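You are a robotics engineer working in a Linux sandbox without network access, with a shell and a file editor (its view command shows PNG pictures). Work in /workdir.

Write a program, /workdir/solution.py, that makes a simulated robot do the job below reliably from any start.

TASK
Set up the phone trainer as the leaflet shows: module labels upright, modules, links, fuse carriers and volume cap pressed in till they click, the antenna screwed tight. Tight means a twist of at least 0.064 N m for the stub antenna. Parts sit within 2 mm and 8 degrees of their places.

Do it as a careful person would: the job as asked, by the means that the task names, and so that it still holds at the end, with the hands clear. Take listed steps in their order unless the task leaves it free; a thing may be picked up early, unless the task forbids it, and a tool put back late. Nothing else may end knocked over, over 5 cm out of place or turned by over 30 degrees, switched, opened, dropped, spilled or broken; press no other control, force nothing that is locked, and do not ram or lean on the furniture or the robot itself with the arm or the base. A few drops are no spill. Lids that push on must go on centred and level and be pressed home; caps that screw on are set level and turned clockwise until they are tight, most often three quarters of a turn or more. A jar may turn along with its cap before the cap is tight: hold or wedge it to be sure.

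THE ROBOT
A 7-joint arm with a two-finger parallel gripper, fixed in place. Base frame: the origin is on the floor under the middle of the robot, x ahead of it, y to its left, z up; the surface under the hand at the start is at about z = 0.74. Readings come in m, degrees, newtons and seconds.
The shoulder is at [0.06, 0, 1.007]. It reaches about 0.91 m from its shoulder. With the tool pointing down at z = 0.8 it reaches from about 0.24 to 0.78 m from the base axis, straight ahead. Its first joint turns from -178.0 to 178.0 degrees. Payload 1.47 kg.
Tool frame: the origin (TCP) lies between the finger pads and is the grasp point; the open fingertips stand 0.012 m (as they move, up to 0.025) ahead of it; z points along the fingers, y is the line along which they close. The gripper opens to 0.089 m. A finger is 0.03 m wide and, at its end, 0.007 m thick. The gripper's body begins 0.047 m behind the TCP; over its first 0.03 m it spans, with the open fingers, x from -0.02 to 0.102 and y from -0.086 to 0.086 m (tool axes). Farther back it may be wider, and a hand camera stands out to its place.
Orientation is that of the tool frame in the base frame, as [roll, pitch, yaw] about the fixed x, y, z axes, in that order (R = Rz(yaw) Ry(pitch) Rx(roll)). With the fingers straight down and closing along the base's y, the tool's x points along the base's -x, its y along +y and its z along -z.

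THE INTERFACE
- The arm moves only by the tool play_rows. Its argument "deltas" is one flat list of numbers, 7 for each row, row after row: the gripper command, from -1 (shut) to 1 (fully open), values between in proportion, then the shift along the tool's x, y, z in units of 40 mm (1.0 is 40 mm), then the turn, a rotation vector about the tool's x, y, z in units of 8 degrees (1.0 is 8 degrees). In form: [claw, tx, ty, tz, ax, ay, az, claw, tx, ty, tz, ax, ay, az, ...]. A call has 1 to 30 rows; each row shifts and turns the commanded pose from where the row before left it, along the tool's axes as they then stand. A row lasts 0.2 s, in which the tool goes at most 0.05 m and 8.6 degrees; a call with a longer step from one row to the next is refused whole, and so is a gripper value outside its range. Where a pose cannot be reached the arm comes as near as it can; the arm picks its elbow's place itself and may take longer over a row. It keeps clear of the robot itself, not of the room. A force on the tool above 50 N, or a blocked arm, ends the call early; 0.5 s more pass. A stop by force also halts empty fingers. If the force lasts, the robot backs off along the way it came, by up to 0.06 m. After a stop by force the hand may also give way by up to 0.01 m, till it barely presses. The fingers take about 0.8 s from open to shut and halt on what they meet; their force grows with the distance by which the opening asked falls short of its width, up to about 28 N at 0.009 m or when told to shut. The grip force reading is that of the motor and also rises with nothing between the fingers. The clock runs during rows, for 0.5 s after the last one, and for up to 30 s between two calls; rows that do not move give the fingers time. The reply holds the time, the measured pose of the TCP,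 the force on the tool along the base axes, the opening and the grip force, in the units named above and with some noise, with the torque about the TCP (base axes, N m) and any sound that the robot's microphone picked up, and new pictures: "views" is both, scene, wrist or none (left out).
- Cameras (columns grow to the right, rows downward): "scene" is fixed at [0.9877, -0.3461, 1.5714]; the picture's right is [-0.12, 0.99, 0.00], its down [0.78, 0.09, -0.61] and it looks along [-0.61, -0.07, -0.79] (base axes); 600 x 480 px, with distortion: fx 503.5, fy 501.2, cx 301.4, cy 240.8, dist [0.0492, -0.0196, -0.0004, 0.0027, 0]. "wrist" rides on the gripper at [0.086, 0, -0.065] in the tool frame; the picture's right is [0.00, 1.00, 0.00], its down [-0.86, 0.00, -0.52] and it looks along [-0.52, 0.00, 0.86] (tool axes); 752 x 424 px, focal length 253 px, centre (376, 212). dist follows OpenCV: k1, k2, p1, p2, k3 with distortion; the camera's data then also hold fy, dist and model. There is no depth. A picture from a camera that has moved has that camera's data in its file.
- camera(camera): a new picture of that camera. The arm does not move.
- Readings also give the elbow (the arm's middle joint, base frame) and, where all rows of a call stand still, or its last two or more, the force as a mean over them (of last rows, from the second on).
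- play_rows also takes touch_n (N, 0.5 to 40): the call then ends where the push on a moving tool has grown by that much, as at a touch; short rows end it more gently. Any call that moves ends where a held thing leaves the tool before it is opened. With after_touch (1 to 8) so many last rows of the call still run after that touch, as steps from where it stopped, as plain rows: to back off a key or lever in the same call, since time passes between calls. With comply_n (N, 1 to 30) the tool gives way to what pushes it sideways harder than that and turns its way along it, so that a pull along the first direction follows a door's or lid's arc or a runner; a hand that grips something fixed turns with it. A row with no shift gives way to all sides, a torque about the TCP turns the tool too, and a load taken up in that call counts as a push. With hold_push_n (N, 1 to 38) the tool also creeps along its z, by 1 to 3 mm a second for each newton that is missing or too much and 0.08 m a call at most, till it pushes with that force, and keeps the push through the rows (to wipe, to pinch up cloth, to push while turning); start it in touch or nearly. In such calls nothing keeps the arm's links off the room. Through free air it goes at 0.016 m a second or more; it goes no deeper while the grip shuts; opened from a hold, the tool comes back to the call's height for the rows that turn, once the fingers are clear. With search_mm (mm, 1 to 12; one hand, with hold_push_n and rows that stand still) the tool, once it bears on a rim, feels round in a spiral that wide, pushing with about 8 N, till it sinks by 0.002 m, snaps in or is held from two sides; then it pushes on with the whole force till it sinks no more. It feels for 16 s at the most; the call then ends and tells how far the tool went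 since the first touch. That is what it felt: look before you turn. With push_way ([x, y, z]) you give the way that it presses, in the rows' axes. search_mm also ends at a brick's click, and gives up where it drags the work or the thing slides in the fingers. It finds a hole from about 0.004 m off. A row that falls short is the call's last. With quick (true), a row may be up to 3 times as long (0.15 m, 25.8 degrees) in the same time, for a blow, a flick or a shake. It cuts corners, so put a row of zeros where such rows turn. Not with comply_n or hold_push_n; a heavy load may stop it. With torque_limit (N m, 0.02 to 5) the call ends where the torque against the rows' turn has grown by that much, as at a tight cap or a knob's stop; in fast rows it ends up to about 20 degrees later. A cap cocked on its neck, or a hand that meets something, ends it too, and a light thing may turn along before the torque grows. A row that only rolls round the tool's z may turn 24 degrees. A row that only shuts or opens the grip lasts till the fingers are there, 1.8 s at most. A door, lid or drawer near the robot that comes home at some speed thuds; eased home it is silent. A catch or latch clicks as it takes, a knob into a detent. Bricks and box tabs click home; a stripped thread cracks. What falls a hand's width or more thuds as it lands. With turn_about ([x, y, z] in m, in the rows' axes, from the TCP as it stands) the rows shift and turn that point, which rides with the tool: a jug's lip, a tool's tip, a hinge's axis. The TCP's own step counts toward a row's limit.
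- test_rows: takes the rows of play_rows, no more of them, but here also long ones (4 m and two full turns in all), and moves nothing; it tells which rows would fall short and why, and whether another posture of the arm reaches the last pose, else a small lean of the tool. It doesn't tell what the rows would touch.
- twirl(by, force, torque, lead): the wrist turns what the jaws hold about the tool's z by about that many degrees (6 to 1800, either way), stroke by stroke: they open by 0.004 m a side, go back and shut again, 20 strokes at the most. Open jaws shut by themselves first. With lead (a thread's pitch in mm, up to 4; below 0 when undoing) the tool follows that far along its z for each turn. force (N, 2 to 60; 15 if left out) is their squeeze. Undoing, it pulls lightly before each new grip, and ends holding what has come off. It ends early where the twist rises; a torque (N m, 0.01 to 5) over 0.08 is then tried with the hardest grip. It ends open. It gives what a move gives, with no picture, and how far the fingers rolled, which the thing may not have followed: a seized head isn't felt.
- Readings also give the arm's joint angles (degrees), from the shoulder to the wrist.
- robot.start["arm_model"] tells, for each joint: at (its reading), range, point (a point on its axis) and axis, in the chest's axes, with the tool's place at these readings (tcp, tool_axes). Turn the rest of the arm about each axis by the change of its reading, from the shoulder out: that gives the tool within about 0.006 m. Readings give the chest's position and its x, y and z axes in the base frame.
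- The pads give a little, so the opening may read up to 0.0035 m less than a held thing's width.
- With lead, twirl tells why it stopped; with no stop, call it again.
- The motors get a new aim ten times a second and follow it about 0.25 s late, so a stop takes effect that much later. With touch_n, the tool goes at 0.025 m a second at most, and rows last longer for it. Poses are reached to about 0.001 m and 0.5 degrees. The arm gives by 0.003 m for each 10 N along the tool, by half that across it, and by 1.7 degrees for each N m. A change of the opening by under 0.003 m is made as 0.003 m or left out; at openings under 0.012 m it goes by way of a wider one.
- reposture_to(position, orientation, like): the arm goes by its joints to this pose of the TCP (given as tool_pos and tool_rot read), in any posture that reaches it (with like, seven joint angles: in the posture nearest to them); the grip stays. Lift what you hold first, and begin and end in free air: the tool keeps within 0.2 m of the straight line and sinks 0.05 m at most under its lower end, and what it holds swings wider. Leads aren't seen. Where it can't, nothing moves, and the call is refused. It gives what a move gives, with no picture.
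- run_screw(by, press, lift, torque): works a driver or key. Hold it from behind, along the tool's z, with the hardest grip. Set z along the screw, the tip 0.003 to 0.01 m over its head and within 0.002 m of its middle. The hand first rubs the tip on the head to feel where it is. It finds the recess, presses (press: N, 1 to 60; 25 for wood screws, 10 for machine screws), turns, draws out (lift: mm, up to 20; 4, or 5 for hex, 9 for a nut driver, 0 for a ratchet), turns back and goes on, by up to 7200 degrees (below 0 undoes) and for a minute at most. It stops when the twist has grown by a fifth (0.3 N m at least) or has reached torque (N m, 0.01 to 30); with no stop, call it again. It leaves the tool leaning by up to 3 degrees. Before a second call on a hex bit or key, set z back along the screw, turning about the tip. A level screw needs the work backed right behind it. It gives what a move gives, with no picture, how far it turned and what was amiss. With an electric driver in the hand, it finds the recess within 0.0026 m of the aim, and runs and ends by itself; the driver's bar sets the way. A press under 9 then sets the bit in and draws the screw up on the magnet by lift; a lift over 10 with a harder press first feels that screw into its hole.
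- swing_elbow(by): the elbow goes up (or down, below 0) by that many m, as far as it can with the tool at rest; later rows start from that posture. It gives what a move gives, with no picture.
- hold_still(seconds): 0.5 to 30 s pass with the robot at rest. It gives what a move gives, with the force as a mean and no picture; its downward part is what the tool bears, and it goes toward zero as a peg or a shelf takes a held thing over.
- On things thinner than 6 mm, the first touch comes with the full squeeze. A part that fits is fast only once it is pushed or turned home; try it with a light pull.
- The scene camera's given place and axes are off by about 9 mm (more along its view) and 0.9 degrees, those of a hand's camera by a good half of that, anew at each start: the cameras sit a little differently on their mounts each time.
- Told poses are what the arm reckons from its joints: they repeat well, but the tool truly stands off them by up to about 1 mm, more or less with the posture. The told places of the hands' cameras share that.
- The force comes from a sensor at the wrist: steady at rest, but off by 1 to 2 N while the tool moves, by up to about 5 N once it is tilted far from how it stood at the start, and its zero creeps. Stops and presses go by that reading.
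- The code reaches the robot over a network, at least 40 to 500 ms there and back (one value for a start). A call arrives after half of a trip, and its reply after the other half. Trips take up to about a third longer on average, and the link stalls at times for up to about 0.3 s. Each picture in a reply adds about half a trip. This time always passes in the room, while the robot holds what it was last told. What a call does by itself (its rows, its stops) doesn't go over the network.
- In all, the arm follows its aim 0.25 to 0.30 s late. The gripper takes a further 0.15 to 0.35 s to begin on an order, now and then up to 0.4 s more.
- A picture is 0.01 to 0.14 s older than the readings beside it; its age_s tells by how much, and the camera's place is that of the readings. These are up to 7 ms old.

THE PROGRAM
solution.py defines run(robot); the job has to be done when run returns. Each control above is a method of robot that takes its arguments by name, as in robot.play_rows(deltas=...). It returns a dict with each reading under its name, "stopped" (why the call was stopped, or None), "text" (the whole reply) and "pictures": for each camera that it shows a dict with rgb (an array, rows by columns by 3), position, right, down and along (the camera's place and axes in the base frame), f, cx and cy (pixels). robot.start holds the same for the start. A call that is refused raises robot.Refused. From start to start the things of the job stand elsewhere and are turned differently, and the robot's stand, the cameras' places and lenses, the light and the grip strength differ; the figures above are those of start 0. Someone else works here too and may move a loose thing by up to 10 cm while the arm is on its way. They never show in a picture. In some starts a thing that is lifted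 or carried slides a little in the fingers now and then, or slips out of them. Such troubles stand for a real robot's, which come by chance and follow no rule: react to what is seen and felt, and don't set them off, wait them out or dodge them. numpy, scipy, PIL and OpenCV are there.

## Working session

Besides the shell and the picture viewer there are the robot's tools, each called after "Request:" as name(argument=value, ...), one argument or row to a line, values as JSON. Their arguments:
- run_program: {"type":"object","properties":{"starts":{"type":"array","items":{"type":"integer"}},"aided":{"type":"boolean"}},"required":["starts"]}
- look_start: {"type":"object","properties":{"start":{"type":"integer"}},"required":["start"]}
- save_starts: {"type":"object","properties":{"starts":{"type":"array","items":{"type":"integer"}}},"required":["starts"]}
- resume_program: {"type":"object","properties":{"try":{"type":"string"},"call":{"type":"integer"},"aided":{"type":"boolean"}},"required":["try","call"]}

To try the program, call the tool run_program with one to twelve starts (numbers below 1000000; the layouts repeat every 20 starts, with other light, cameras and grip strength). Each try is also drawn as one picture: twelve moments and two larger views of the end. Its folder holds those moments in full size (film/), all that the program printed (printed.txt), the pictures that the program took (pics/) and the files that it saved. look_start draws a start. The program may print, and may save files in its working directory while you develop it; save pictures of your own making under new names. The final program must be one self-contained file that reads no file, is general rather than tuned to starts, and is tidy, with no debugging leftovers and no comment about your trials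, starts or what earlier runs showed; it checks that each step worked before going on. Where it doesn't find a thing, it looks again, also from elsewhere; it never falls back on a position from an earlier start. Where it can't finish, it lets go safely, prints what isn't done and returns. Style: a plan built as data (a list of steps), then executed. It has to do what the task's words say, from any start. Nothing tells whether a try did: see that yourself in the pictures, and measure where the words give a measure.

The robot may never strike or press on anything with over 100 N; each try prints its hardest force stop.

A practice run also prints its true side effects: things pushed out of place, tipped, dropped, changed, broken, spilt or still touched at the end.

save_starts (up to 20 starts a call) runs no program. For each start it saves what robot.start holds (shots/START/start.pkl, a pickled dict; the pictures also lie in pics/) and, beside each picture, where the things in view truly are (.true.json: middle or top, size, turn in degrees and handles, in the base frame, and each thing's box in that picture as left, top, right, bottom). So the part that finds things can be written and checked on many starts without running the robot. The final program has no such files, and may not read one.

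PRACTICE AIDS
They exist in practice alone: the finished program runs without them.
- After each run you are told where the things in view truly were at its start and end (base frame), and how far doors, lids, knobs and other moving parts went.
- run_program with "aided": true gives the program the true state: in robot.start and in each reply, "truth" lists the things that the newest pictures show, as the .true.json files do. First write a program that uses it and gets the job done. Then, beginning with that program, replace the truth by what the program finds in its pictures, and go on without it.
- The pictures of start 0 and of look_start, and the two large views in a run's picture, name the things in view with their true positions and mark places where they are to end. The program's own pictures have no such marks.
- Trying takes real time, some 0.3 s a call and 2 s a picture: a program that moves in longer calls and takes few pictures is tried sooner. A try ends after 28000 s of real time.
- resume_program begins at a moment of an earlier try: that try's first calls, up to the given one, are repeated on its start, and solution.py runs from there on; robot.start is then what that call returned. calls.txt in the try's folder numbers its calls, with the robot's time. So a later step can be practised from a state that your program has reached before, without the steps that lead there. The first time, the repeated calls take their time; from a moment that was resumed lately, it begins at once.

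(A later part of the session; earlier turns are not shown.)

Request:
run_program(
  starts=[0,4,5,6,7,8],
)

```text
start 0: the program ran to its end; ended at 765 s after 483 calls; force stops 2, the hardest at 50 N; side effects: none; picture: runs/013_start0/film.png
truly, at the start (base frame, m): phone trainer panel middle [0.423, -0.492, 0.764], turned 46.0 degrees; orange charger module middle [0.226, -0.68, 0.762], turned 46.0 degrees; green battery module middle [0.079, -0.716, 0.762], turned 46.0 degrees; red power module middle [0.239, -0.781, 0.762], turned 46.0 degrees; blue processor module middle [0.168, -0.624, 0.762], turned 46.0 degrees; teal display module middle [0.181, -0.726, 0.762], turned 46.0 degrees; yellow audio module middle [0.283, -0.736, 0.762], turned 46.0 degrees; purple memory module middle [0.124, -0.67, 0.762], turned 46.0 degrees; white radio module middle [0.137, -0.772, 0.762], turned 46.0 degrees; black bridging link middle [0.491, -0.256, 0.761], turned 46.0 degrees; black bridging link middle [0.575, -0.17, 0.761], turned 46.0 degrees; black bridging link middle [0.578, -0.256, 0.761], turned 46.0 degrees; black bridging link middle [0.619, -0.213, 0.761], turned 46.0 degrees; black bridging link middle [0.58, -0.342, 0.761], turned 46.0 degrees; black bridging link middle [0.667, -0.343, 0.761], turned 46.0 degrees; red bridging link middle [0.533, -0.213, 0.761], turned 46.0 degrees
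truly, at the end (base frame, m): phone trainer panel middle [0.423, -0.492, 0.764], turned 46.0 degrees; orange charger module middle [0.29, -0.539, 0.781], turned 46.0 degrees; green battery module middle [0.349, -0.478, 0.781], turned 46.0 degrees; red power module middle [0.407, -0.419, 0.78], turned 46.0 degrees; blue processor module middle [0.466, -0.358, 0.78], turned 46.0 degrees; teal display module middle [0.335, -0.582, 0.78], turned 46.0 degrees; yellow audio module middle [0.394, -0.522, 0.781], turned 46.0 degrees; purple memory module middle [0.452, -0.462, 0.78], turned 46.0 degrees; white radio module middle [0.511, -0.401, 0.781], turned 46.0 degrees; black bridging link middle [0.481, -0.431, 0.78], turned 46.0 degrees; black bridging link middle [0.423, -0.492, 0.78], turned 46.0 degrees; black bridging link middle [0.378, -0.448, 0.78], turned 46.0 degrees; black bridging link middle [0.364, -0.552, 0.78], turned 46.0 degrees; black bridging link middle [0.32, -0.509, 0.78], turned 46.0 degrees; black bridging link middle [0.437, -0.388, 0.78], turned 46.0 degrees; red bridging link middle [0.52, -0.483, 0.78], turned 45.0 degrees
. survey black volu [337.16 -70.23] 0.98; black ante [276.82  -8.07] 0.89;
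#462 repo t748 [-269.3   14.6  109.4] F [-0.3 -0.1 -0.6] w 0.0 J [ -79   54    2   50    2   79 -124]
#463 play t749 [-269.6   14.6  109.9] F [-0.3 -0.2 -0.6] w 0.0 J [ -79   54    2   50    2   79 -124] wrist
   . survey black volu [337.16 -70.23] 0.98; black ante [276.82  -8.07] 0.89;
#464 repo t754 [289.5  87.8 150.4] F [-0.1 -0.2 -0.7] w 0.0 J [-21   5  -1 124 -14  32  33]
#465 play t755 [289.1  87.6 150.4] F [-0.1 -0.2 -0.6] w 0.0 J [-21   5  -1 124 -14  32  33] wrist
   . colour 192 0.12 0.85 0.37 0.64
   . colour 194 0.12 0.73 0.32 0.62
   . colour 191 0.12 0.86 0.36 0.62
   . colour 194 0.12 0.9 0.61 0.62
   . colour 195 0.17 0.66 0.58 0.61
   . colour 195 0.13 0.65 0.52 0.62
   . colour 190 0.12 0.85 0.42 0.64
   . colour 100 0.02 0.99 0.96 0.6
   . colour 195 0.12 0.89 0.43 0.64
   . colour 191 0.08 0.64 0.45 0.63
   . colour 57 0.07 1.01 0.87 0.51
   . colour 59 0.07 0.85 0.75 0.6
   . colour 88 0.02 0.78 0.23 0.65
   . colour 47 0.03 0.37 0.31 0.64
   . colour 88 0.03 0.37 0.24 0.63
   . colour 43 0.02 0.36 0.29 0.64
   . colour 155 0.03 0.25 0.18 0.64
   . colour 77 0.15 0.26 0.2 0.64
   . colour 61 0.13 0.26 0.22 0.63
   . survey black volu [337.16 -70.23] 0.98; black ante [276.82  -8.07] 0.89; black link [278.77 -57.14] 0.56; grey fuse [216.91  53.32] 0.72; grey fuse [135.41  40.32] 0.56;
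grey fuse carrier: no grip suits both the part and its place
   . recover None 0.0
#466 play t758 [289.1  87.5 150.4] F [-0.2 -0.2 -0.6] w 0.0 J [-21   5  -1 124 -14  32  33]
grey fuse carrier: no grip suits both the part and its place
   . recover None 0.0
#469 play t759 [289.1  87.5 150.4] F [-0.2 -0.2 -0.6] w 0.0 J [-21   5  -1 124 -14  32  33]
grey fuse carrier: no grip suits both the part and its place
   . recover None 0.0
#472 play t760 [289.1  87.5 150.4] F [-0.2 -0.3 -0.6] w 0.0 J [-21   5  -1 124 -14  32  33]
grey fuse carrier: no grip suits both the part and its place
   . recover None 0.0
#475 play t762 [289.1  87.6 150.4] F [-0.2 -0.3 -0.6] w 0.0 J [-21   5  -1 124 -14  32  33]
grey fuse carrier: no grip suits both the part and its place
   . recover None 0.0
#478 play t763 [289.1  87.6 150.4] F [-0.2 -0.3 -0.6] w 0.0 J [-21   5  -1 124 -14  32  33]
grey fuse carrier: no grip suits both the part and its place
   . recover None 0.0
#481 play t764 [289.1  87.6 150.4] F [-0.2 -0.3 -0.6] w 0.0 J [-21   5  -1 124 -14  32  33]
TROUBLE the grey fuse carrier could not be fitted

start 4: the program ran to its end; ended at 1224 s after 604 calls; force stops 0; side effects: none; picture: runs/013_start4/film.png
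truly, at the start (base frame, m): phone trainer panel middle [0.414, -0.484, 0.764], turned 45.0 degrees; orange charger module middle [0.214, -0.67, 0.762], turned 45.0 degrees; green battery module middle [0.067, -0.704, 0.762], turned 45.0 degrees; red power module middle [0.226, -0.771, 0.762], turned 45.0 degrees; blue processor module middle [0.158, -0.613, 0.762], turned 45.0 degrees; teal display module middle [0.169, -0.715, 0.762], turned 45.0 degrees; yellow audio module middle [0.271, -0.726, 0.762], turned 45.0 degrees; purple memory module middle [0.112, -0.658, 0.762], turned 45.0 degrees; white radio module middle [0.124, -0.76, 0.762], turned 45.0 degrees; black bridging link middle [0.486, -0.25, 0.761], turned 45.0 degrees; black bridging link middle [0.571, -0.165, 0.761], turned 45.0 degrees; black bridging link middle [0.572, -0.251, 0.761], turned 45.0 degrees; black bridging link middle [0.614, -0.209, 0.761], turned 45.0 degrees; black bridging link middle [0.573, -0.337, 0.761], turned 45.0 degrees; black bridging link middle [0.66, -0.339, 0.761], turned 45.0 degrees; red bridging link middle [0.528, -0.207, 0.761], turned 45.0 degrees
truly, at the end (base frame, m): phone trainer panel middle [0.414, -0.484, 0.764], turned 45.0 degrees; orange charger module middle [0.281, -0.529, 0.78], turned 45.0 degrees; green battery module middle [0.34, -0.47, 0.781], turned 45.0 degrees; red power module middle [0.4, -0.411, 0.781], turned 45.0 degrees; blue processor module middle [0.459, -0.351, 0.781], turned 45.0 degrees; teal display module middle [0.325, -0.573, 0.781], turned 45.0 degrees; yellow audio module middle [0.384, -0.514, 0.781], turned 45.0 degrees; purple memory module middle [0.443, -0.454, 0.781], turned 45.0 degrees; white radio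 module middle [0.503, -0.395, 0.781], turned 45.0 degrees; black bridging link middle [0.473, -0.425, 0.78], turned 44.0 degrees; black bridging link middle [0.414, -0.484, 0.78], turned 45.0 degrees; black bridging link middle [0.37, -0.44, 0.78], turned 45.0 degrees; black bridging link middle [0.354, -0.544, 0.78], turned 46.0 degrees; black bridging link middle [0.31, -0.5, 0.78], turned 46.0 degrees; black bridging link middle [0.429, -0.381, 0.78], turned 45.0 degrees; red bridging link middle [0.511, -0.477, 0.78], turned 44.0 degrees
36.68 -69.73] 0.91; black ante [276.46  -7.91] 0.78; black link [75.65  6.09] 0.59; black link [278.88 -56.5 ] 0.53;
#592 repo t1198 [419.4  99.1 130.4] F [-0.7  1.  -0.7] w 0.0 J [ -9  17   0 111 -20  37  51]
#593 play t1200 [419.2  98.9 130.4] F [-0.7  0.1 -0.2] w 0.0 J [ -8  17   0 111 -20  37  51] wrist
   . colour 197 0.14 0.93 0.34 0.79
   . colour 199 0.14 0.87 0.47 0.81
   . colour 202 0.17 0.5 0.21 0.81
   . colour 202 0.12 0.25 0.15 0.81
   . colour 197 0.13 0.18 0.15 0.8
   . colour 214 0.1 0.17 0.15 0.8
   . survey black volu [336.68 -69.73] 0.91; black ante [276.46  -7.91] 0.78; black link [75.65  6.09] 0.59; black link [278.88 -56.5 ] 0.53;
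#594 repo t1203 [218.9 -40.7 130.5] F [-0.4  0.1 -0.4] w 0.0 J [-30  23  -3 107  -9  26  20]
#595 play t1204 [219.5 -40.6 130.5] F [-0.5  0.  -0.5] w 0.0 J [-30  23  -3 107  -9  26  20] wrist
   . colour 197 0.15 0.93 0.63 0.8
   . colour 101 0.01 0.75 0.26 0.86
   . colour 148 0.07 0.23 0.2 0.8
   . colour 189 0.08 0.22 0.2 0.81
   . colour 148 0.05 0.23 0.2 0.81
   . colour 198 0.06 0.26 0.2 0.81
   . survey black volu [336.68 -69.73] 0.91; black ante [276.46  -7.91] 0.78; black link [75.65  6.09] 0.59; black link [278.88 -56.5 ] 0.53;
#596 repo t1208 [ -0.8 -40.9 130.5] F [-0.2  0.4 -0.4] w 0.0 J [-53  22  -1 109  10  25 -16]
#597 play t1209 [ -0.7 -41.  130.6] F [-0.5  0.3 -0.4] w 0.0 J [-53  22  -1 108  10  25 -16] wrist
   . colour 197 0.15 0.83 0.55 0.78
   . colour 199 0.15 0.9 0.67 0.7
   . survey black volu [336.68 -69.73] 0.91; black ante [276.46  -7.91] 0.78; black link [75.65  6.09] 0.59; black link [278.88 -56.5 ] 0.53;
#598 repo t1212 [-219.7  -20.3  130.7] F [-0.8  0.2 -0.6] w 0.0 J [-75  32   1  92  20  36 -43]
#599 play t1214 [-220.5  -19.8  130.6] F [-0.7  0.3 -0.4] w 0.0 J [-75  32   1  92  20  36 -44] wrist
   . survey black volu [336.68 -69.73] 0.91; black ante [276.46  -7.91] 0.78; black link [75.65  6.09] 0.59; black link [278.88 -56.5 ] 0.53;
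#600 repo t1218 [-419.4  139.1  130.6] F [-0.6  0.4 -0.3] w 0.0 J [-96  36  -3  80  22  53 -65]
#601 play t1220 [-420.4  140.4  130.5] F [-0.8  0.1 -0.1] w 0.0 J [-96  36  -3  80  22  53 -65] wrist
   . survey black volu [336.68 -69.73] 0.91; black ante [276.46  -7.91] 0.78; black link [75.65  6.09] 0.59; black link [278.88 -56.5 ] 0.53;
grey fuse carrier: it is not to be found
   . recover None 0.0
#602 play t1222 [-420.4  140.2  130.6] F [-0.3 -0.  -0.2] w 0.0 J [-96  36  -3  80  22  53 -65]
TROUBLE the grey fuse carrier could not be fitted

start 5: the program ran to its end; ended at 12 s after 6 calls; force stops 0; side effects: none; picture: runs/013_start5/film.png
truly, at the start (base frame, m): phone trainer panel middle [0.414, -0.484, 0.764], turned 45.0 degrees; orange charger module middle [0.214, -0.67, 0.762], turned 45.0 degrees; green battery module middle [0.067, -0.704, 0.762], turned 45.0 degrees; red power module middle [0.226, -0.771, 0.762], turned 45.0 degrees; blue processor module middle [0.158, -0.613, 0.762], turned 45.0 degrees; teal display module middle [0.169, -0.715, 0.762], turned 45.0 degrees; yellow audio module middle [0.271, -0.726, 0.762], turned 45.0 degrees; purple memory module middle [0.112, -0.658, 0.762], turned 45.0 degrees; white radio module middle [0.124, -0.76, 0.762], turned 45.0 degrees; black bridging link middle [0.486, -0.25, 0.761], turned 45.0 degrees; black bridging link middle [0.571, -0.165, 0.761], turned 45.0 degrees; black bridging link middle [0.572, -0.251, 0.761], turned 45.0 degrees; black bridging link middle [0.614, -0.209, 0.761], turned 45.0 degrees; black bridging link middle [0.573, -0.337, 0.761], turned 45.0 degrees; black bridging link middle [0.66, -0.339, 0.761], turned 45.0 degrees; red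 bridging link middle [0.528, -0.207, 0.761], turned 45.0 degrees
truly, at the end (base frame, m): phone trainer panel middle [0.414, -0.484, 0.764], turned 45.0 degrees; orange charger module middle [0.214, -0.67, 0.762], turned 45.0 degrees; green battery module middle [0.067, -0.704, 0.762], turned 45.0 degrees; red power module middle [0.226, -0.771, 0.762], turned 45.0 degrees; blue processor module middle [0.158, -0.613, 0.762], turned 45.0 degrees; teal display module middle [0.169, -0.715, 0.762], turned 45.0 degrees; yellow audio module middle [0.271, -0.726, 0.762], turned 45.0 degrees; purple memory module middle [0.112, -0.658, 0.762], turned 45.0 degrees; white radio module middle [0.124, -0.76, 0.762], turned 45.0 degrees; black bridging link middle [0.486, -0.25, 0.761], turned 45.0 degrees; black bridging link middle [0.571, -0.165, 0.761], turned 45.0 degrees; black bridging link middle [0.572, -0.251, 0.761], turned 45.0 degrees; black bridging link middle [0.614, -0.209, 0.761], turned 45.0 degrees; black bridging link middle [0.573, -0.337, 0.761], turned 45.0 degrees; black bridging link middle [0.66, -0.339, 0.761], turned 45.0 degrees; red bridging link middle [0.528, -0.207, 0.761], turned 45.0 degrees
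   . leaflet [ 20.17 175.56 -28.23]
#1 repo t5 [  7.1  25.8 172.3] F [-0.1 -0.4  0.4] w 0.0888 J [-56  11   1 112   3  42 -12]
#2 play t6 [  7.2  25.9 172.8] F [ 0.1 -0.1  0.7] w 0.0888 J [-56  11   1 112   3  42 -12] wrist
#3 play t7 [  6.2  16.  231.7] F [-0.  -0.4  0.8] w 0.0888 J [-56   7   1 109   5  44 -13]
#4 play t8 [  6.3  16.2 232.1] F [ 0.2 -0.3  0.8] w 0.0888 J [-56   6   1 109   5  44 -13] wrist
#5 repo t11 [ 37.4 -13.9 212.7] F [ 0.  -0.6 -1. ] w 0.0888 J [ -58   31    0   72   19   82 -107]
#6 play t12 [ 37.5 -13.8 212.5] F [-0.2 -0.5 -0.8] w 0.0888 J [ -58   31    0   72   19   82 -107] wrist
TROUBLE the hand camera does not find the panel

start 6: the program ran to its end; ended at 166 s after 99 calls; force stops 0; side effects: trainer power is still touched; picture: runs/013_start6/film.png
truly, at the start (base frame, m): phone trainer panel middle [0.422, -0.496, 0.764], turned 44.0 degrees; orange charger module middle [0.221, -0.679, 0.762], turned 44.0 degrees; green battery module middle [0.074, -0.712, 0.762], turned 44.0 degrees; red power module middle [0.232, -0.781, 0.762], turned 44.0 degrees; blue processor module middle [0.165, -0.622, 0.762], turned 44.0 degrees; teal display module middle [0.176, -0.724, 0.762], turned 44.0 degrees; yellow audio module middle [0.277, -0.736, 0.762], turned 44.0 degrees; purple memory module middle [0.12, -0.667, 0.762], turned 44.0 degrees; white radio module middle [0.13, -0.769, 0.762], turned 44.0 degrees; black bridging link middle [0.497, -0.262, 0.761], turned 44.0 degrees; black bridging link middle [0.582, -0.178, 0.761], turned 44.0 degrees; black bridging link middle [0.583, -0.264, 0.761], turned 44.0 degrees; black bridging link middle [0.626, -0.222, 0.761], turned 44.0 degrees;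 black bridging link middle [0.584, -0.35, 0.761], turned 44.0 degrees; black bridging link middle [0.67, -0.353, 0.761], turned 44.0 degrees; red bridging link middle [0.54, -0.22, 0.761], turned 44.0 degrees
truly, at the end (base frame, m): phone trainer panel middle [0.422, -0.496, 0.764], turned 44.0 degrees; orange charger module middle [0.289, -0.54, 0.781], turned 44.0 degrees; green battery module middle [0.349, -0.481, 0.781], turned 44.0 degrees; red power module middle [0.223, -0.68, 0.83], turned 45.0 degrees; blue processor module middle [0.165, -0.622, 0.762], turned 44.0 degrees; teal display module middle [0.176, -0.724, 0.762], turned 44.0 degrees; yellow audio module middle [0.277, -0.736, 0.762], turned 44.0 degrees; purple memory module middle [0.12, -0.667, 0.762], turned 44.0 degrees; white radio module middle [0.13, -0.769, 0.762], turned 44.0 degrees; black bridging link middle [0.497, -0.262, 0.761], turned 44.0 degrees; black bridging link middle [0.582, -0.178, 0.761], turned 44.0 degrees; black bridging link middle [0.583, -0.264, 0.761], turned 44.0 degrees; black bridging link middle [0.626, -0.222, 0.761], turned 44.0 degrees; black bridging link middle [0.584, -0.35, 0.761], turned 44.0 degrees; black bridging link middle [0.67, -0.353, 0.761], turned 44.0 degrees; red bridging link middle [0.54, -0.22, 0.761], turned 44.0 degrees
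   2  52 -14]
   . ===== 73 (2, 'module', 'red', (0.042, 0.062))
#74 repo t139 [-338.3  -72.1   69.7] F [ 0.5 -0.5  0.2] w 0.0 J [-82  56   1  66  44  32 -68]
#75 play t142 [-339.   -71.4   68.2] F [ 0.5 -0.1  0. ] w 0.05 J [-82  56   1  66  44  32 -68] wrist
   . colour 0 0.64 1.12 0.48 0.64
   . sight red module [ 0.16  0.11 -0.03] 0.98
#76 play t145 [-338.8  -71.8   14. ] F [ 0.2  0.1 -0.2] w 0.05 J [-83  62   4  65  46  28 -73] touch_n wrist
   . colour 0 0.6 1.03 0.48 0.61
   . around (array([ 0.13,  0.37, -0.12]), np.float64(0.9825294451257219)) [ 0.14 -0.    0.35]
#77 play t147 [-338.7  -71.7   14. ] F [ 0.3  0.1 -0. ] w 0.036 J [-83  61   4  65  46  28 -73] wrist
   . gripped [-0.06  0.13 -0.01  3.22  0.51 -1.1 ] [-335.27  -69.7   -18.18] [-13.75  -0.04  29.73]
#78 play t149 [-338.5  -71.6   89.3] F [ 0.3 -0.1  0.2] w 0.036 J [-82  54   0  66  43  33 -67]
#79 repo t151 [-273.9    7.6   81.6] F [ 0.1 -0.1  0. ] w 0.036 J [-64  36 -20  98  77  32 -94]
#80 play t153 [-274.1    6.8   33.6] F [ 0.2  0.1 -0.4] w 0.036 J [ -66   42  -16   96   83   30 -101] wrist
   . held [-0.04 -0.17 -1.07] 0.89 or [-0.05 -0.22 -1.16 -4.21 -0.56  0.93] 0.9 0.036
#81 play t155 [-275.1    7.3   25.4] F [ 0.4  0.3 -0.3] w 0.036 J [ -67   42  -16   96   85   30 -103] touch_n TOUCH
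   . parked [-1.01 -0.21 10.74]
red module: the part does not go into the nest
   . recover stopped in row 2: the force on the tool changed by as much as was asked; the commanded pose now lies on the row's line, as far along as the tool got 0.036
#82 play t156 [-274.     6.9   81.5] F [ 0.4 -0.2 -0.3] w 0.036 J [-65  36 -19  98  77  32 -94]
red module: a place is out of the arm's reach
   . recover None 0.036
#85 play t158 [-274.1    7.    82.7] F [ 0.4 -0.1 -0.2] w 0.036 J [-65  36 -19  98  77  32 -94]
red module: a place is out of the arm's reach
   . recover None 0.036
#88 play t160 [-274.1    6.9   82.7] F [ 0.4 -0.1 -0.2] w 0.036 J [-65  36 -19  98  77  32 -94]
red module: a place is out of the arm's reach
   . recover None 0.036
#91 play t162 [-274.1    7.    82.6] F [ 0.3 -0.1 -0.2] w 0.036 J [-65  36 -19  98  77  32 -94]
red module: a place is out of the arm's reach
   . recover None 0.036
#94 play t164 [-274.1    6.9   82.7] F [ 0.4 -0.1 -0.2] w 0.036 J [-65  36 -19  98  77  32 -94]
red module: a place is out of the arm's reach
   . recover None 0.036
#97 play t166 [-274.1    7.    82.7] F [ 0.4 -0.1 -0.2] w 0.036 J [-65  36 -19  98  77  32 -94]
TROUBLE the red module could not be fitted

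start 7: the program ran to its end; ended at 767 s after 390 calls; force stops 2, the hardest at 50 N; side effects: trainer link3 is still touched; picture: runs/013_start7/film.png
truly, at the start (base frame, m): phone trainer panel middle [0.419, -0.492, 0.764], turned 45.0 degrees; orange charger module middle [0.221, -0.679, 0.762], turned 45.0 degrees; green battery module middle [0.074, -0.714, 0.762], turned 45.0 degrees; red power module middle [0.233, -0.78, 0.762], turned 45.0 degrees; blue processor module middle [0.164, -0.623, 0.762], turned 45.0 degrees; teal display module middle [0.176, -0.724, 0.762], turned 45.0 degrees; yellow audio module middle [0.278, -0.735, 0.762], turned 45.0 degrees; purple memory module middle [0.119, -0.668, 0.762], turned 45.0 degrees; white radio module middle [0.131, -0.77, 0.762], turned 45.0 degrees; black bridging link middle [0.489, -0.256, 0.761], turned 45.0 degrees; black bridging link middle [0.573, -0.171, 0.761], turned 45.0 degrees; black bridging link middle [0.575, -0.257, 0.761], turned 45.0 degrees; black bridging link middle [0.618, -0.214, 0.761], turned 45.0 degrees; black bridging link middle [0.578, -0.343, 0.761], turned 45.0 degrees; black bridging link middle [0.664, -0.344, 0.761], turned 45.0 degrees; red bridging link middle [0.531, -0.214, 0.761], turned 45.0 degrees
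truly, at the end (base frame, m): phone trainer panel middle [0.419, -0.492, 0.764], turned 45.0 degrees; orange charger module middle [0.287, -0.538, 0.781], turned 45.0 degrees; green battery module middle [0.346, -0.479, 0.781], turned 45.0 degrees; red power module middle [0.404, -0.419, 0.781], turned 45.0 degrees; blue processor module middle [0.463, -0.359, 0.78], turned 45.0 degrees; teal display module middle [0.331, -0.582, 0.781], turned 45.0 degrees; yellow audio module middle [0.39, -0.522, 0.781], turned 45.0 degrees; purple memory module middle [0.449, -0.462, 0.781], turned 45.0 degrees; white radio module middle [0.508, -0.402, 0.781], turned 45.0 degrees; black bridging link middle [0.489, -0.256, 0.761], turned 45.0 degrees; black bridging link middle [0.573, -0.171, 0.761], turned 45.0 degrees; black bridging link middle [0.375, -0.449, 0.78], turned 45.0 degrees; black bridging link middle [0.396, -0.469, 0.91], turned -44.0 degrees; black bridging link middle [0.316, -0.509, 0.78], turned 45.0 degrees; black bridging link middle [0.434, -0.389, 0.78], turned 45.0 degrees; red bridging link middle [0.531, -0.214, 0.761], turned 45.0 degrees
el [ 0.    0.41 -0.01  0.49 -0.42  0.96] 1.0 10
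#368 play t730 [-85.6  -9.5  48.8] F [-0.9 -0.1 -0.4] w 0.012 J [ -61   39    0   86   -1   54 -106] touch_n wrist
   . held [0.   0.13 0.19] 0.7 or [  0.05   0.15  -0.01  -0.35 -11.34   0.23] 0.7 0.012
   . panel [0. 0. 0. 0. 0. 0.] 0.0 7
#369 play t732 [-85.8  -9.9  79.5] F [-0.4 -0.1 -0.2] w 0.012 J [ -61   36    0   85   -1   58 -106]
#370 repo t736 [ -1.8  31.3 159.9] F [-0.3  0.1 -0.9] w 0.012 J [-53  11  -3 114   5  40 -15]
#371 play t737 [ -1.6  31.2 160.8] F [-0.7  0.4 -0.9] w 0.012 J [-53  11  -3 114   5  41 -15] wrist
black link: the panel has been moved
   . recover None 0.012
#372 play t738 [ -1.6  31.2 160.8] F [-0.7  0.4 -0.9] w 0.012 J [-53  11  -3 114   5  41 -15]
#375 repo t742 [-85.9  -9.7  81.3] F [-0.3  0.3 -0.7] w 0.012 J [ -62   36    1   85   -1   58 -106]
#376 play t744 [-85.8  -9.8  81.4] F [-0.4  0.4 -0.7] w 0.012 J [ -62   36    1   85   -1   58 -106] wrist
   . held [-0.02  0.24 -0.27] 0.7 or [ 0.56  0.23  0.36 -0.67  0.83  0.15] 0.69 0.012
   . panel [0. 0. 0. 0. 0. 0.] 0.0 10
#377 repo t747 [ -2.1  30.8 161.4] F [-0.4  0.3 -0.5] w 0.012 J [-54  11  -1 114   5  41 -14]
#378 play t748 [ -1.2  30.2 160.7] F [-0.7  0.3 -0.4] w 0.012 J [-54  11  -1 114   5  41 -14] wrist
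black link: the panel has been moved
   . recover None 0.012
#379 play t750 [ -1.2  30.2 160.7] F [-0.7  0.3 -0.4] w 0.012 J [-54  11  -1 114   5  41 -14]
#382 repo t753 [-85.8 -10.4  80.5] F [-0.8  0.4 -0.5] w 0.012 J [ -62   36    1   85   -2   58 -106]
#383 play t755 [-85.6 -10.3  81.1] F [-0.7  0.1 -0.4] w 0.012 J [ -62   36    1   85   -1   58 -106] wrist
   . held [0.03 0.21 0.29] 0.69 or [ 0.36  0.23  0.58 -0.72 -1.25  0.19] 0.69 0.012
   . panel [ 0.12  0.32 -0.11  0.39 -0.22  1.23] 0.98 10
#384 play t758 [-85.8 -10.   48.8] F [-1.  -0.3 -0.8] w 0.012 J [ -62   39    1   86   -2   54 -106] touch_n wrist
   . held [ 0.04  0.1  -0.07] 0.71 or [ 0.45  0.1   0.26 -0.25 -3.3   0.11] 0.71 0.012
   . panel [0. 0. 0. 0. 0. 0.] 0.0 7
#385 play t760 [-85.5  -8.8  78.6] F [-0.6  0.  -0.5] w 0.012 J [ -62   36    1   85   -2   58 -106]
#386 repo t764 [ -1.3  30.5 161.4] F [-0.7  0.1 -0.4] w 0.012 J [-54  11  -2 114   5  41 -14]
#387 play t765 [ -1.3  30.7 161.1] F [-0.6  0.1 -0.5] w 0.012 J [-54  11  -2 114   5  41 -14] wrist
black link: the panel has been moved
   . recover None 0.012
#388 play t766 [ -1.3  30.7 161.1] F [-0.6  0.1 -0.6] w 0.012 J [-54  11  -2 114   5  41 -14]
TROUBLE the black link could not be fitted

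start 8: the program ran to its end; ended at 147 s after 88 calls; force stops 0; side effects: trainer power is still touched; picture: runs/013_start8/film.png
truly, at the start (base frame, m): phone trainer panel middle [0.415, -0.498, 0.764], turned 45.0 degrees; orange charger module middle [0.215, -0.682, 0.762], turned 45.0 degrees; green battery module middle [0.067, -0.715, 0.762], turned 45.0 degrees; red power module middle [0.225, -0.784, 0.762], turned 45.0 degrees; blue processor module middle [0.158, -0.625, 0.762], turned 45.0 degrees; teal display module middle [0.169, -0.727, 0.762], turned 45.0 degrees; yellow audio module middle [0.271, -0.739, 0.762], turned 45.0 degrees; purple memory module middle [0.113, -0.67, 0.762], turned 45.0 degrees; white radio module middle [0.124, -0.772, 0.762], turned 45.0 degrees; black bridging link middle [0.489, -0.264, 0.761], turned 45.0 degrees; black bridging link middle [0.574, -0.18, 0.761], turned 45.0 degrees; black bridging link middle [0.575, -0.266, 0.761], turned 45.0 degrees; black bridging link middle [0.618, -0.224, 0.761], turned 45.0 degrees; black bridging link middle [0.576, -0.352, 0.761], turned 45.0 degrees; black bridging link middle [0.662, -0.354, 0.761], turned 45.0 degrees; red bridging link middle [0.532, -0.222, 0.761], turned 45.0 degrees
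truly, at the end (base frame, m): phone trainer panel middle [0.415, -0.498, 0.764], turned 45.0 degrees; orange charger module middle [0.282, -0.543, 0.781], turned 45.0 degrees; green battery module middle [0.342, -0.484, 0.781], turned 45.0 degrees; red power module middle [0.215, -0.682, 0.831], turned 44.0 degrees; blue processor module middle [0.158, -0.625, 0.762], turned 45.0 degrees; teal display module middle [0.169, -0.727, 0.762], turned 45.0 degrees; yellow audio module middle [0.271, -0.739, 0.762], turned 45.0 degrees; purple memory module middle [0.113, -0.67, 0.762], turned 45.0 degrees; white radio module middle [0.124, -0.772, 0.762], turned 45.0 degrees; black bridging link middle [0.489, -0.264, 0.761], turned 45.0 degrees; black bridging link middle [0.574, -0.18, 0.761], turned 45.0 degrees; black bridging link middle [0.575, -0.266, 0.761], turned 45.0 degrees; black bridging link middle [0.618, -0.224, 0.761], turned 45.0 degrees; black bridging link middle [0.576, -0.352, 0.761], turned 45.0 degrees; black bridging link middle [0.662, -0.354, 0.761], turned 45.0 degrees; red bridging link middle [0.532, -0.222, 0.761], turned 45.0 degrees
05   2  52 -15]
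   . ===== 62 (2, 'module', 'red', (0.042, 0.062))
#63 repo t126 [-344.5  -69.9   68.6] F [ 0.6  0.4 -1.1] w 0.0 J [-83  57   1  64  43  34 -69]
#64 play t128 [-345.   -69.6   68.5] F [ 0.5  0.4 -0.7] w 0.0502 J [-83  57   1  64  43  34 -69] wrist
   . colour 360 0.61 1.13 0.51 0.72
   . sight red module [-0.34 -0.66 -0.02] 0.94
#65 play t131 [-344.9  -69.9   14.1] F [ 0.5  0.5 -0.8] w 0.0502 J [-83  62   3  64  45  28 -72] touch_n wrist
   . colour 359 0.56 1.06 0.53 0.63
   . around (array([ 0.02, -0.12,  0.16]), np.float64(0.9639200904850908)) [ 0.03 -0.02  0.01]
#66 play t133 [-344.8  -69.9   14.2] F [ 0.6  0.4 -0.7] w 0.036 J [-83  62   3  64  45  28 -72] wrist
   . gripped [-0.06  0.01 -0.    0.46 -1.03 -0.22] [-335.92  -71.01  -17.94] [-13.06   0.06  30.29]
#67 play t135 [-344.5  -69.6   88.2] F [ 0.3  0.4 -1.1] w 0.036 J [-82  54   0  66  42  34 -67]
#68 repo t136 [-280.     8.9   81.9] F [ 0.4  0.4 -1. ] w 0.036 J [-64  37 -20  97  73  32 -91]
#69 play t138 [-281.6    9.7   33.1] F [ 0.4  0.3 -0.9] w 0.036 J [-66  42 -17  95  80  30 -98] wrist
   . held [ 0.01 -0.09 -0.97] 0.89 or [  0.02  -0.86  -0.69 -33.77   0.47  -4.72] 0.9 0.036
#70 play t140 [-280.1    9.3   22.9] F [ 0.3  0.4 -0.9] w 0.036 J [-67  43 -16  95  81  29 -98] touch_n TOUCH
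   . parked [0.61 0.11 8.09]
red module: the part does not go into the nest
   . recover stopped in row 2: the force on the tool changed by as much as was asked; the commanded pose now lies on the row's line, as far along as the tool got 0.036
#71 play t140 [-279.9    9.3   82.1] F [ 0.3  0.4 -1.2] w 0.036 J [-64  36 -20  97  73  32 -90]
red module: a place is out of the arm's reach
   . recover None 0.036
#74 play t142 [-279.9    8.8   82.6] F [ 0.4  0.5 -1. ] w 0.036 J [-64  37 -20  97  73  32 -90]
red module: a place is out of the arm's reach
   . recover None 0.036
#77 play t143 [-280.     8.8   82.6] F [ 0.3  0.5 -1. ] w 0.036 J [-64  37 -20  97  73  32 -90]
red module: a place is out of the arm's reach
   . recover None 0.036
#80 play t144 [-280.     8.8   82.6] F [ 0.3  0.6 -1. ] w 0.036 J [-64  37 -20  97  73  32 -90]
red module: a place is out of the arm's reach
   . recover None 0.036
#83 play t146 [-280.     8.8   82.6] F [ 0.4  0.5 -1. ] w 0.036 J [-64  37 -20  97  73  32 -90]
red module: a place is out of the arm's reach
   . recover None 0.036
#86 play t147 [-280.     8.8   82.6] F [ 0.4  0.5 -1. ] w 0.036 J [-64  37 -20  97  73  32 -90]
TROUBLE the red module could not be fitted
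```

```bash
cd /workdir; ls; ls src dev runs; wc -l src/*.py; cat build.sh mkx.sh; cat src/a_base.py src/b_shapes.py
```

```text
__pycache__
build.sh
dev
mkx.sh
pics
runs
shots
solution.py
src
start0
dev:
a.png
b.png
brief.py
bundle0.py
cal3.pkl
cal3b.pkl
cmd.py
dims.py
dims2.py
hues.py
kin.py
kin2.py
leaf.py
leaf0.png
leaf1.png
leaf2.png
leaf_all.png
leaf_mean.png
lib0.py
lib1.py
load.py
m_scene0.png
m_scene12.png
m_scene18.png
m_scene6.png
m_wrist0.png
m_wrist12.png
m_wrist18.png
m_wrist6.png
t1.py
t10.py
t11.py
t12.py
t13.py
t14.py
t2.py
t3.py
t4.py
t5.py
t6.py
t7.py
t8.py
t9.py
tri0.py
v1.py
vis0.py
x_grid.py
z1.py
z2.py

runs:
002_start1
003_start3
004_start3
005_start3
006_start3
007_start3
008_start3
009_start3
010_start3
011_start3
012_start0
012_start1
012_start2
012_start4
013_start0
013_start4
013_start5
013_start6
013_start7
013_start8

src:
a_base.py
b_shapes.py
c_vision.py
d_parts.py
e_chain.py
f_arm.py
g_job.py
z_dev.py
  135 src/a_base.py
  158 src/b_shapes.py
  231 src/c_vision.py
  118 src/d_parts.py
   82 src/e_chain.py
  113 src/f_arm.py
  431 src/g_job.py
   42 src/z_dev.py
 1310 total
#!/bin/bash
# usage: build.sh [run call]
cd /workdir; cat src/[a-z]_*.py > solution.py
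if [ -n "$1" ]; then sed -i "s/^RESUME = None/RESUME = ('$1', $2)/" solution.py; fi
python -m py_compile solution.py && wc -l solution.py
#!/bin/bash
cd /workdir; cat src/[a-y]_*.py > solution.py; sed '/^run_plain/,$d' src/z_dev.py >> solution.py; cat $1 >> solution.py; python -m py_compile solution.py
"""Sets up the phone trainer as its leaflet shows.

PLAN lists the leaflet's steps. The program finds the panel and the leaflet,
calibrates the hand camera on the panel's sockets, and then takes each step:
it finds the part, grips it, measures it in the fingers, sets it on its place
and presses it till it clicks, or screws it tight.

Poses are 4 x 4 matrices; lengths are in metres. The panel's frame lies in the
middle of its face, x along the rows and y toward the heading. A part's frame
lies in the middle of its body's underside, x along its pins and z up.
"""
from collections import namedtuple

import cv2
import numpy as np
from scipy.optimize import least_squares
from scipy.spatial import ConvexHull
from scipy.spatial.transform import Rotation

# ---------------------------------------------------------------- the job

Step = namedtuple("Step", "number kind colour place")

ROWS = (0.062, 0.0, -0.064)
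MODULE_COLUMNS = (-0.126, -0.042, 0.042, 0.126)
LINK_COLUMNS = (-0.084, 0.0, 0.084)
FRONT_ROW = {"FUSE 1": -0.126, "KEY": -0.076, "FAULT": -0.026, "FUSE 2": 0.024, "BOOT": 0.074}
VOLUME_SHAFT = (0.130, -0.064)
ANTENNA_STUD = (0.146, 0.096)

PLAN = [
    Step(2, "module", "orange", (MODULE_COLUMNS[0], ROWS[0])),
    Step(2, "module", "green", (MODULE_COLUMNS[1], ROWS[0])),
    Step(2, "module", "red", (MODULE_COLUMNS[2], ROWS[0])),
    Step(2, "module", "blue", (MODULE_COLUMNS[3], ROWS[0])),
    Step(3, "module", "teal", (MODULE_COLUMNS[0], ROWS[1])),
    Step(3, "module", "yellow", (MODULE_COLUMNS[1], ROWS[1])),
    Step(3, "module", "purple", (MODULE_COLUMNS[2], ROWS[1])),
    Step(3, "module", "white", (MODULE_COLUMNS[3], ROWS[1])),
    *(Step(4, "link", "black", (x, y)) for y in ROWS[:2] for x in LINK_COLUMNS),
    Step(5, "link", "red", (FRONT_ROW["KEY"], ROWS[2])),
    Step(5, "link", "red", (FRONT_ROW["BOOT"], ROWS[2])),
    Step(6, "fuse carrier", "grey", (FRONT_ROW["FUSE 1"], ROWS[2])),
    Step(6, "fuse carrier", "grey", (FRONT_ROW["FUSE 2"], ROWS[2])),
    Step(7, "volume cap", "black", VOLUME_SHAFT),
    Step(7, "antenna", "black", ANTENNA_STUD),
]

PIN_OFFSET = 0.0095
PIN_LENGTH = 0.011
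PANEL_FACE = (0.330, 0.226)
PANEL_HEIGHT = 0.029
LEAFLET_FACE = (0.420, 0.301)
LEAFLET_LEAN = 30.5
MAX_OPENING = 0.089
PANEL_TINT = np.array([1.0, 0.99, 0.92])
TABLE_HEIGHT = 0.745
CLEARANCE = 0.007
MIN_ROOM, AMPLE_ROOM = 0.022, 0.055
LIGHT_PUSH, GRIP_PUSH, FIRM_PUSH = 9, 17, 40
ATTEMPTS = 6
SOCKETS = np.array([
    (x + side * PIN_OFFSET, y, 0.0)
    for y, columns in zip(ROWS, (MODULE_COLUMNS + LINK_COLUMNS,) * 2 + (FRONT_ROW.values(),))
    for x in columns for side in (-1, 1)])

UP = np.array([0.0, 0.0, 1.0])


class Trouble(Exception):
    """Something did not go as planned; the step may be tried again."""


# ---------------------------------------------------------------- poses

def pose_of(rotation=np.eye(3), position=(0, 0, 0)):
    pose = np.eye(4)
    pose[:3, :3], pose[:3, 3] = rotation, position
    return pose


def shift(x, y, z):
    return pose_of(position=(x, y, z))


def turn(axis, degrees):
    return pose_of(Rotation.from_euler(axis, degrees, degrees=True).as_matrix())


def motion(six):
    """The pose for a shift and a rotation vector."""
    return pose_of(cv2.Rodrigues(np.asarray(six[3:6], float))[0], six[:3])


def six_of(pose):
    return np.r_[pose[:3, 3], Rotation.from_matrix(pose[:3, :3]).as_rotvec()]


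def inverse(pose):
    return pose_of(pose[:3, :3].T, -pose[:3, :3].T @ pose[:3, 3])


def apply(pose, points):
    return np.asarray(points) @ pose[:3, :3].T + pose[:3, 3]


def raised(pose, height):
    return shift(0, 0, height) @ pose


def level(position, yaw):
    return shift(*position) @ turn("z", yaw)


def yaw_of(pose):
    return np.degrees(np.arctan2(pose[1, 0], pose[0, 0]))


def distance(a, b):
    return np.linalg.norm(a[:3, 3] - b[:3, 3])


def angle(a, b):
    return np.degrees(np.linalg.norm(six_of(inverse(a) @ b)[3:]))


def between(a, b, share):
    rotation = a[:3, :3] @ motion(six_of(inverse(a) @ b) * share)[:3, :3]
    return pose_of(rotation, a[:3, 3] + share * (b[:3, 3] - a[:3, 3]))


def unit(vectors):
    return vectors / np.maximum(np.linalg.norm(vectors, axis=-1, keepdims=True), 1e-12)


# ---------------------------------------------------------------- shapes

def outline(length, width, radius, z, x=0.0, y=0.0, spacing=0.0015):
    """Points round a rounded rectangle, counter-clockwise."""
    points = []
    half = np.array([length / 2 - radius, width / 2 - radius])
    corners = half * [(1, 1), (-1, 1), (-1, -1), (1, -1), (1, 1)]
    for k in range(4):
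        arc = (k + np.linspace(0, 1, 9 if half.max() < 1e-6 else 3)) * np.pi / 2
        rim = radius * np.c_[np.cos(arc), np.sin(arc)]
        points.extend(corners[k] + rim[:-1])
        count = int(np.ceil(np.linalg.norm(corners[k + 1] - corners[k]) / spacing - 1e-6))
        points.extend(np.linspace(corners[k], corners[k + 1], count, endpoint=False) + rim[-1])
    points = np.array(points) + (x, y)
    return np.c_[points, np.full(len(points), z)]


def circle(radius, z, x=0.0):
    return outline(2 * radius, 2 * radius, radius, z, x)


def polygon(corners, sign):
    """Straight edges (start, end, sign) through corners, counter-clockwise; the sign is as for a Shape's marks."""
    return [(start, end, sign) for start, end in zip(corners, np.roll(corners, -1, 0))]


def sides(length, width, sign, y=0.0):
    return polygon(np.array([(1, 1), (-1, 1), (-1, -1), (1, -1)]) * (length / 2, width / 2) + (0, y), sign)


def octagon(radius, sign):
    angles = np.radians(np.arange(0, 360, 45))
    return polygon(1.07 * radius * np.c_[np.cos(angles), np.sin(angles)], sign)


class Hull:
    """A convex body, as the planes that bound it."""

    def __init__(self, points):
        self.points = np.asarray(points, float)
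        self.planes = np.unique(ConvexHull(self.points).equations.round(6), axis=0)

    def gap(self, points):
        """About how far points lie outside; below 0 they are inside."""
        return (points @ self.planes[:, :3].T + self.planes[:, 3]).max(-1)

    def hides(self, points, eye):
        """Whether the body stands between each point and the eye."""
        outside = points @ self.planes[:, :3].T + self.planes[:, 3] + 0.0002
        rate = (eye - points) @ self.planes[:, :3].T
        crossing = -outside / np.where(np.abs(rate) < 1e-12, 1e-12, rate)
        enters = np.where(rate < 0, crossing, 0.0).max(1)
        leaves = np.where(rate >= 0, crossing, 1.0).min(1)
        return np.maximum(enters, 0) < leaves


def box(xs, ys, zs):
    return Hull([(x, y, z) for x in xs for y in ys for z in zs])


class Shape:
    """A thing as upright solids (lower rim, upper rim) and marks on its top.

    A mark is an outline, how high it stands on that, and a sign: 1 where it is
    brighter than what lies round it, -1 where it is darker.
    """

    def __init__(self, solids, marks=()):
        self.solids, self.marks = solids, marks
        self.hulls = [Hull(np.vstack(rims)) for rims in solids]
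        self.points = np.vstack([hull.points for hull in self.hulls]) if solids else None

    def edges(self, eye):
        """Points on the edges seen from an eye, with their tangents, their signs and a number for each side."""
        found = []

        def add(points, tangents, sign=0):
            side = 4 * len(found) + np.round(np.arctan2(tangents[:, 1], tangents[:, 0]) / (np.pi / 2)) % 4
            found.append(np.c_[points, tangents, np.full(len(points), sign), side])

        def add_ring(ring, seen, sign=0):
            following = np.roll(ring, -1, 0)
            add((ring + following)[seen] / 2, unit(following - ring)[seen], sign)

        for lower, upper in self.solids:
            outward = np.cross(np.roll(lower, -1, 0) - lower, upper - lower)
            facing = np.sum(outward * (eye - lower), 1) > 0
            add_ring(upper, facing | (eye[2] > upper[0, 2]))
            add_ring(lower, facing | (eye[2] < lower[0, 2]))
            for k in np.flatnonzero(facing != np.roll(facing, 1)):
                count = max(int(np.linalg.norm(upper[k] - lower[k]) / 0.002), 1)
                add(np.linspace(lower[k], upper[k], count + 2)[1:-1], np.tile(unit(upper[k] - lower[k]), (count, 1)))
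        for ring, height, sign in self.marks:
            facing = np.sum(np.cross(np.roll(ring, -1, 0) - ring, UP) * (eye - ring), 1) > 0
            if eye[2] > ring[0, 2]:
                add_ring(ring, facing, sign)
                add_ring(ring + height * UP, ~facing, sign)
        found = np.vstack(found) if found else np.zeros((0, 8))
        for hull in self.hulls:
            found = found[~hull.hides(found[:, :3], eye)]
        return found[:, :3], found[:, 3:6], found[:, 6], found[:, 7].astype(int)


def prism(length, width, radius, top):
    return outline(length, width, radius, 0.0), outline(length, width, radius, top)


# top: the height of its top face; foot: how far it reaches below its underside;
# entry: how high its foot is over the panel as it meets its place;
# seat: how high its underside ends over the panel; sides: its sizes along x and y;
# depth: how far the fingers may reach below its top; repeat: the turn after
# which it looks the same, 0 if it is round; pattern: the edges on its top.
Kind = namedtuple("Kind", "shape top foot entry seat sides depth repeat pattern")

PLUG = prism(0.027, 0.012, 0.0025, 0.021)
PLUG_PATTERN = sides(0.027, 0.012, 0) + sides(0.022, 0.003, 1)[::2]
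KINDS = {
    "module": Kind(
        Shape([prism(0.036, 0.036, 0.003, 0.023)], [(outline(0.016, 0.013, 0.0002, 0.023, y=0.006), 0.001, -1)]),
        0.023, PIN_LENGTH, 0.0, 0.0, (0.036, 0.036), 0.019, 360,
        sides(0.036, 0.036, 0) + sides(0.016, 0.013, -1, y=0.006)),
    "link": Kind(
        Shape([PLUG], [(outline(0.019, 0.0022, 0.0002, 0.021), 0.0007, 1)]),
        0.021, PIN_LENGTH, 0.0, 0.0, (0.027, 0.012), 0.016, 180, PLUG_PATTERN),
    "fuse carrier": Kind(
        Shape([PLUG], [(outline(0.018, 0.0044, 0.0002, 0.021), 0.0003, -1), (outline(0.0172, 0.002, 0.0002, 0.022), 0.0, 1)]),
        0.021, PIN_LENGTH, 0.0, 0.0, (0.027, 0.012), 0.016, 180, PLUG_PATTERN),
    "volume cap": Kind(
        Shape([(circle(0.011, 0.0), circle(0.0106, 0.0133))], [(circle(0.0083, 0.0135), 0.0003, 1)]),
        0.0137, 0.0, 0.011, 0.001, (0.022, 0.022), 0.010, 0, octagon(0.0083, 1) + octagon(0.011, 0)),
    "antenna": Kind(
        Shape([(circle(0.0081, 0.0), circle(0.0078, 0.0098)), (circle(0.007, 0.0098), circle(0.0042, 0.0505))]),
        0.0505, 0.0, 0.007, 0.0026, (0.0115, 0.0115), 0.0205, 0, None),
}

PANEL = Shape([], [(outline(*PANEL_FACE, 0.001, 0.0, spacing=0.005), 0.0, 1)])
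LEAFLET = Shape([], [(outline(*LEAFLET_FACE, 0.001, 0.0, spacing=0.01), 0.0, 1)])


def fingertip(opening):
    """How far the fingertips stand ahead of the TCP."""
    return 0.025 - 0.013 * (opening / MAX_OPENING) ** 2.4


def hand_boxes(opening):
    """The hand as boxes (xs, ys, zs) in the tool's frame: two fingertips, the fingers' roots and the body."""
    half, tip = opening / 2, fingertip(opening)
    boxes = [((-0.015, 0.015), sorted((side * half, side * (half + thick))), (tip - back, tip - front))
             for thick, front, back in ((0.009, 0.0, 0.02), (0.016, 0.02, 0.045), (0.04, 0.045, 0.075))
             for side in (-1, 1)]
    return np.array(boxes + [((-0.02, 0.102), (-0.086, 0.086), (-0.09, -0.047))])


def box_gap(points, limits):
    """How far the nearest of some points is from a box."""
    return np.linalg.norm(points - np.clip(points, limits[:, 0], limits[:, 1]), axis=1).min()
```

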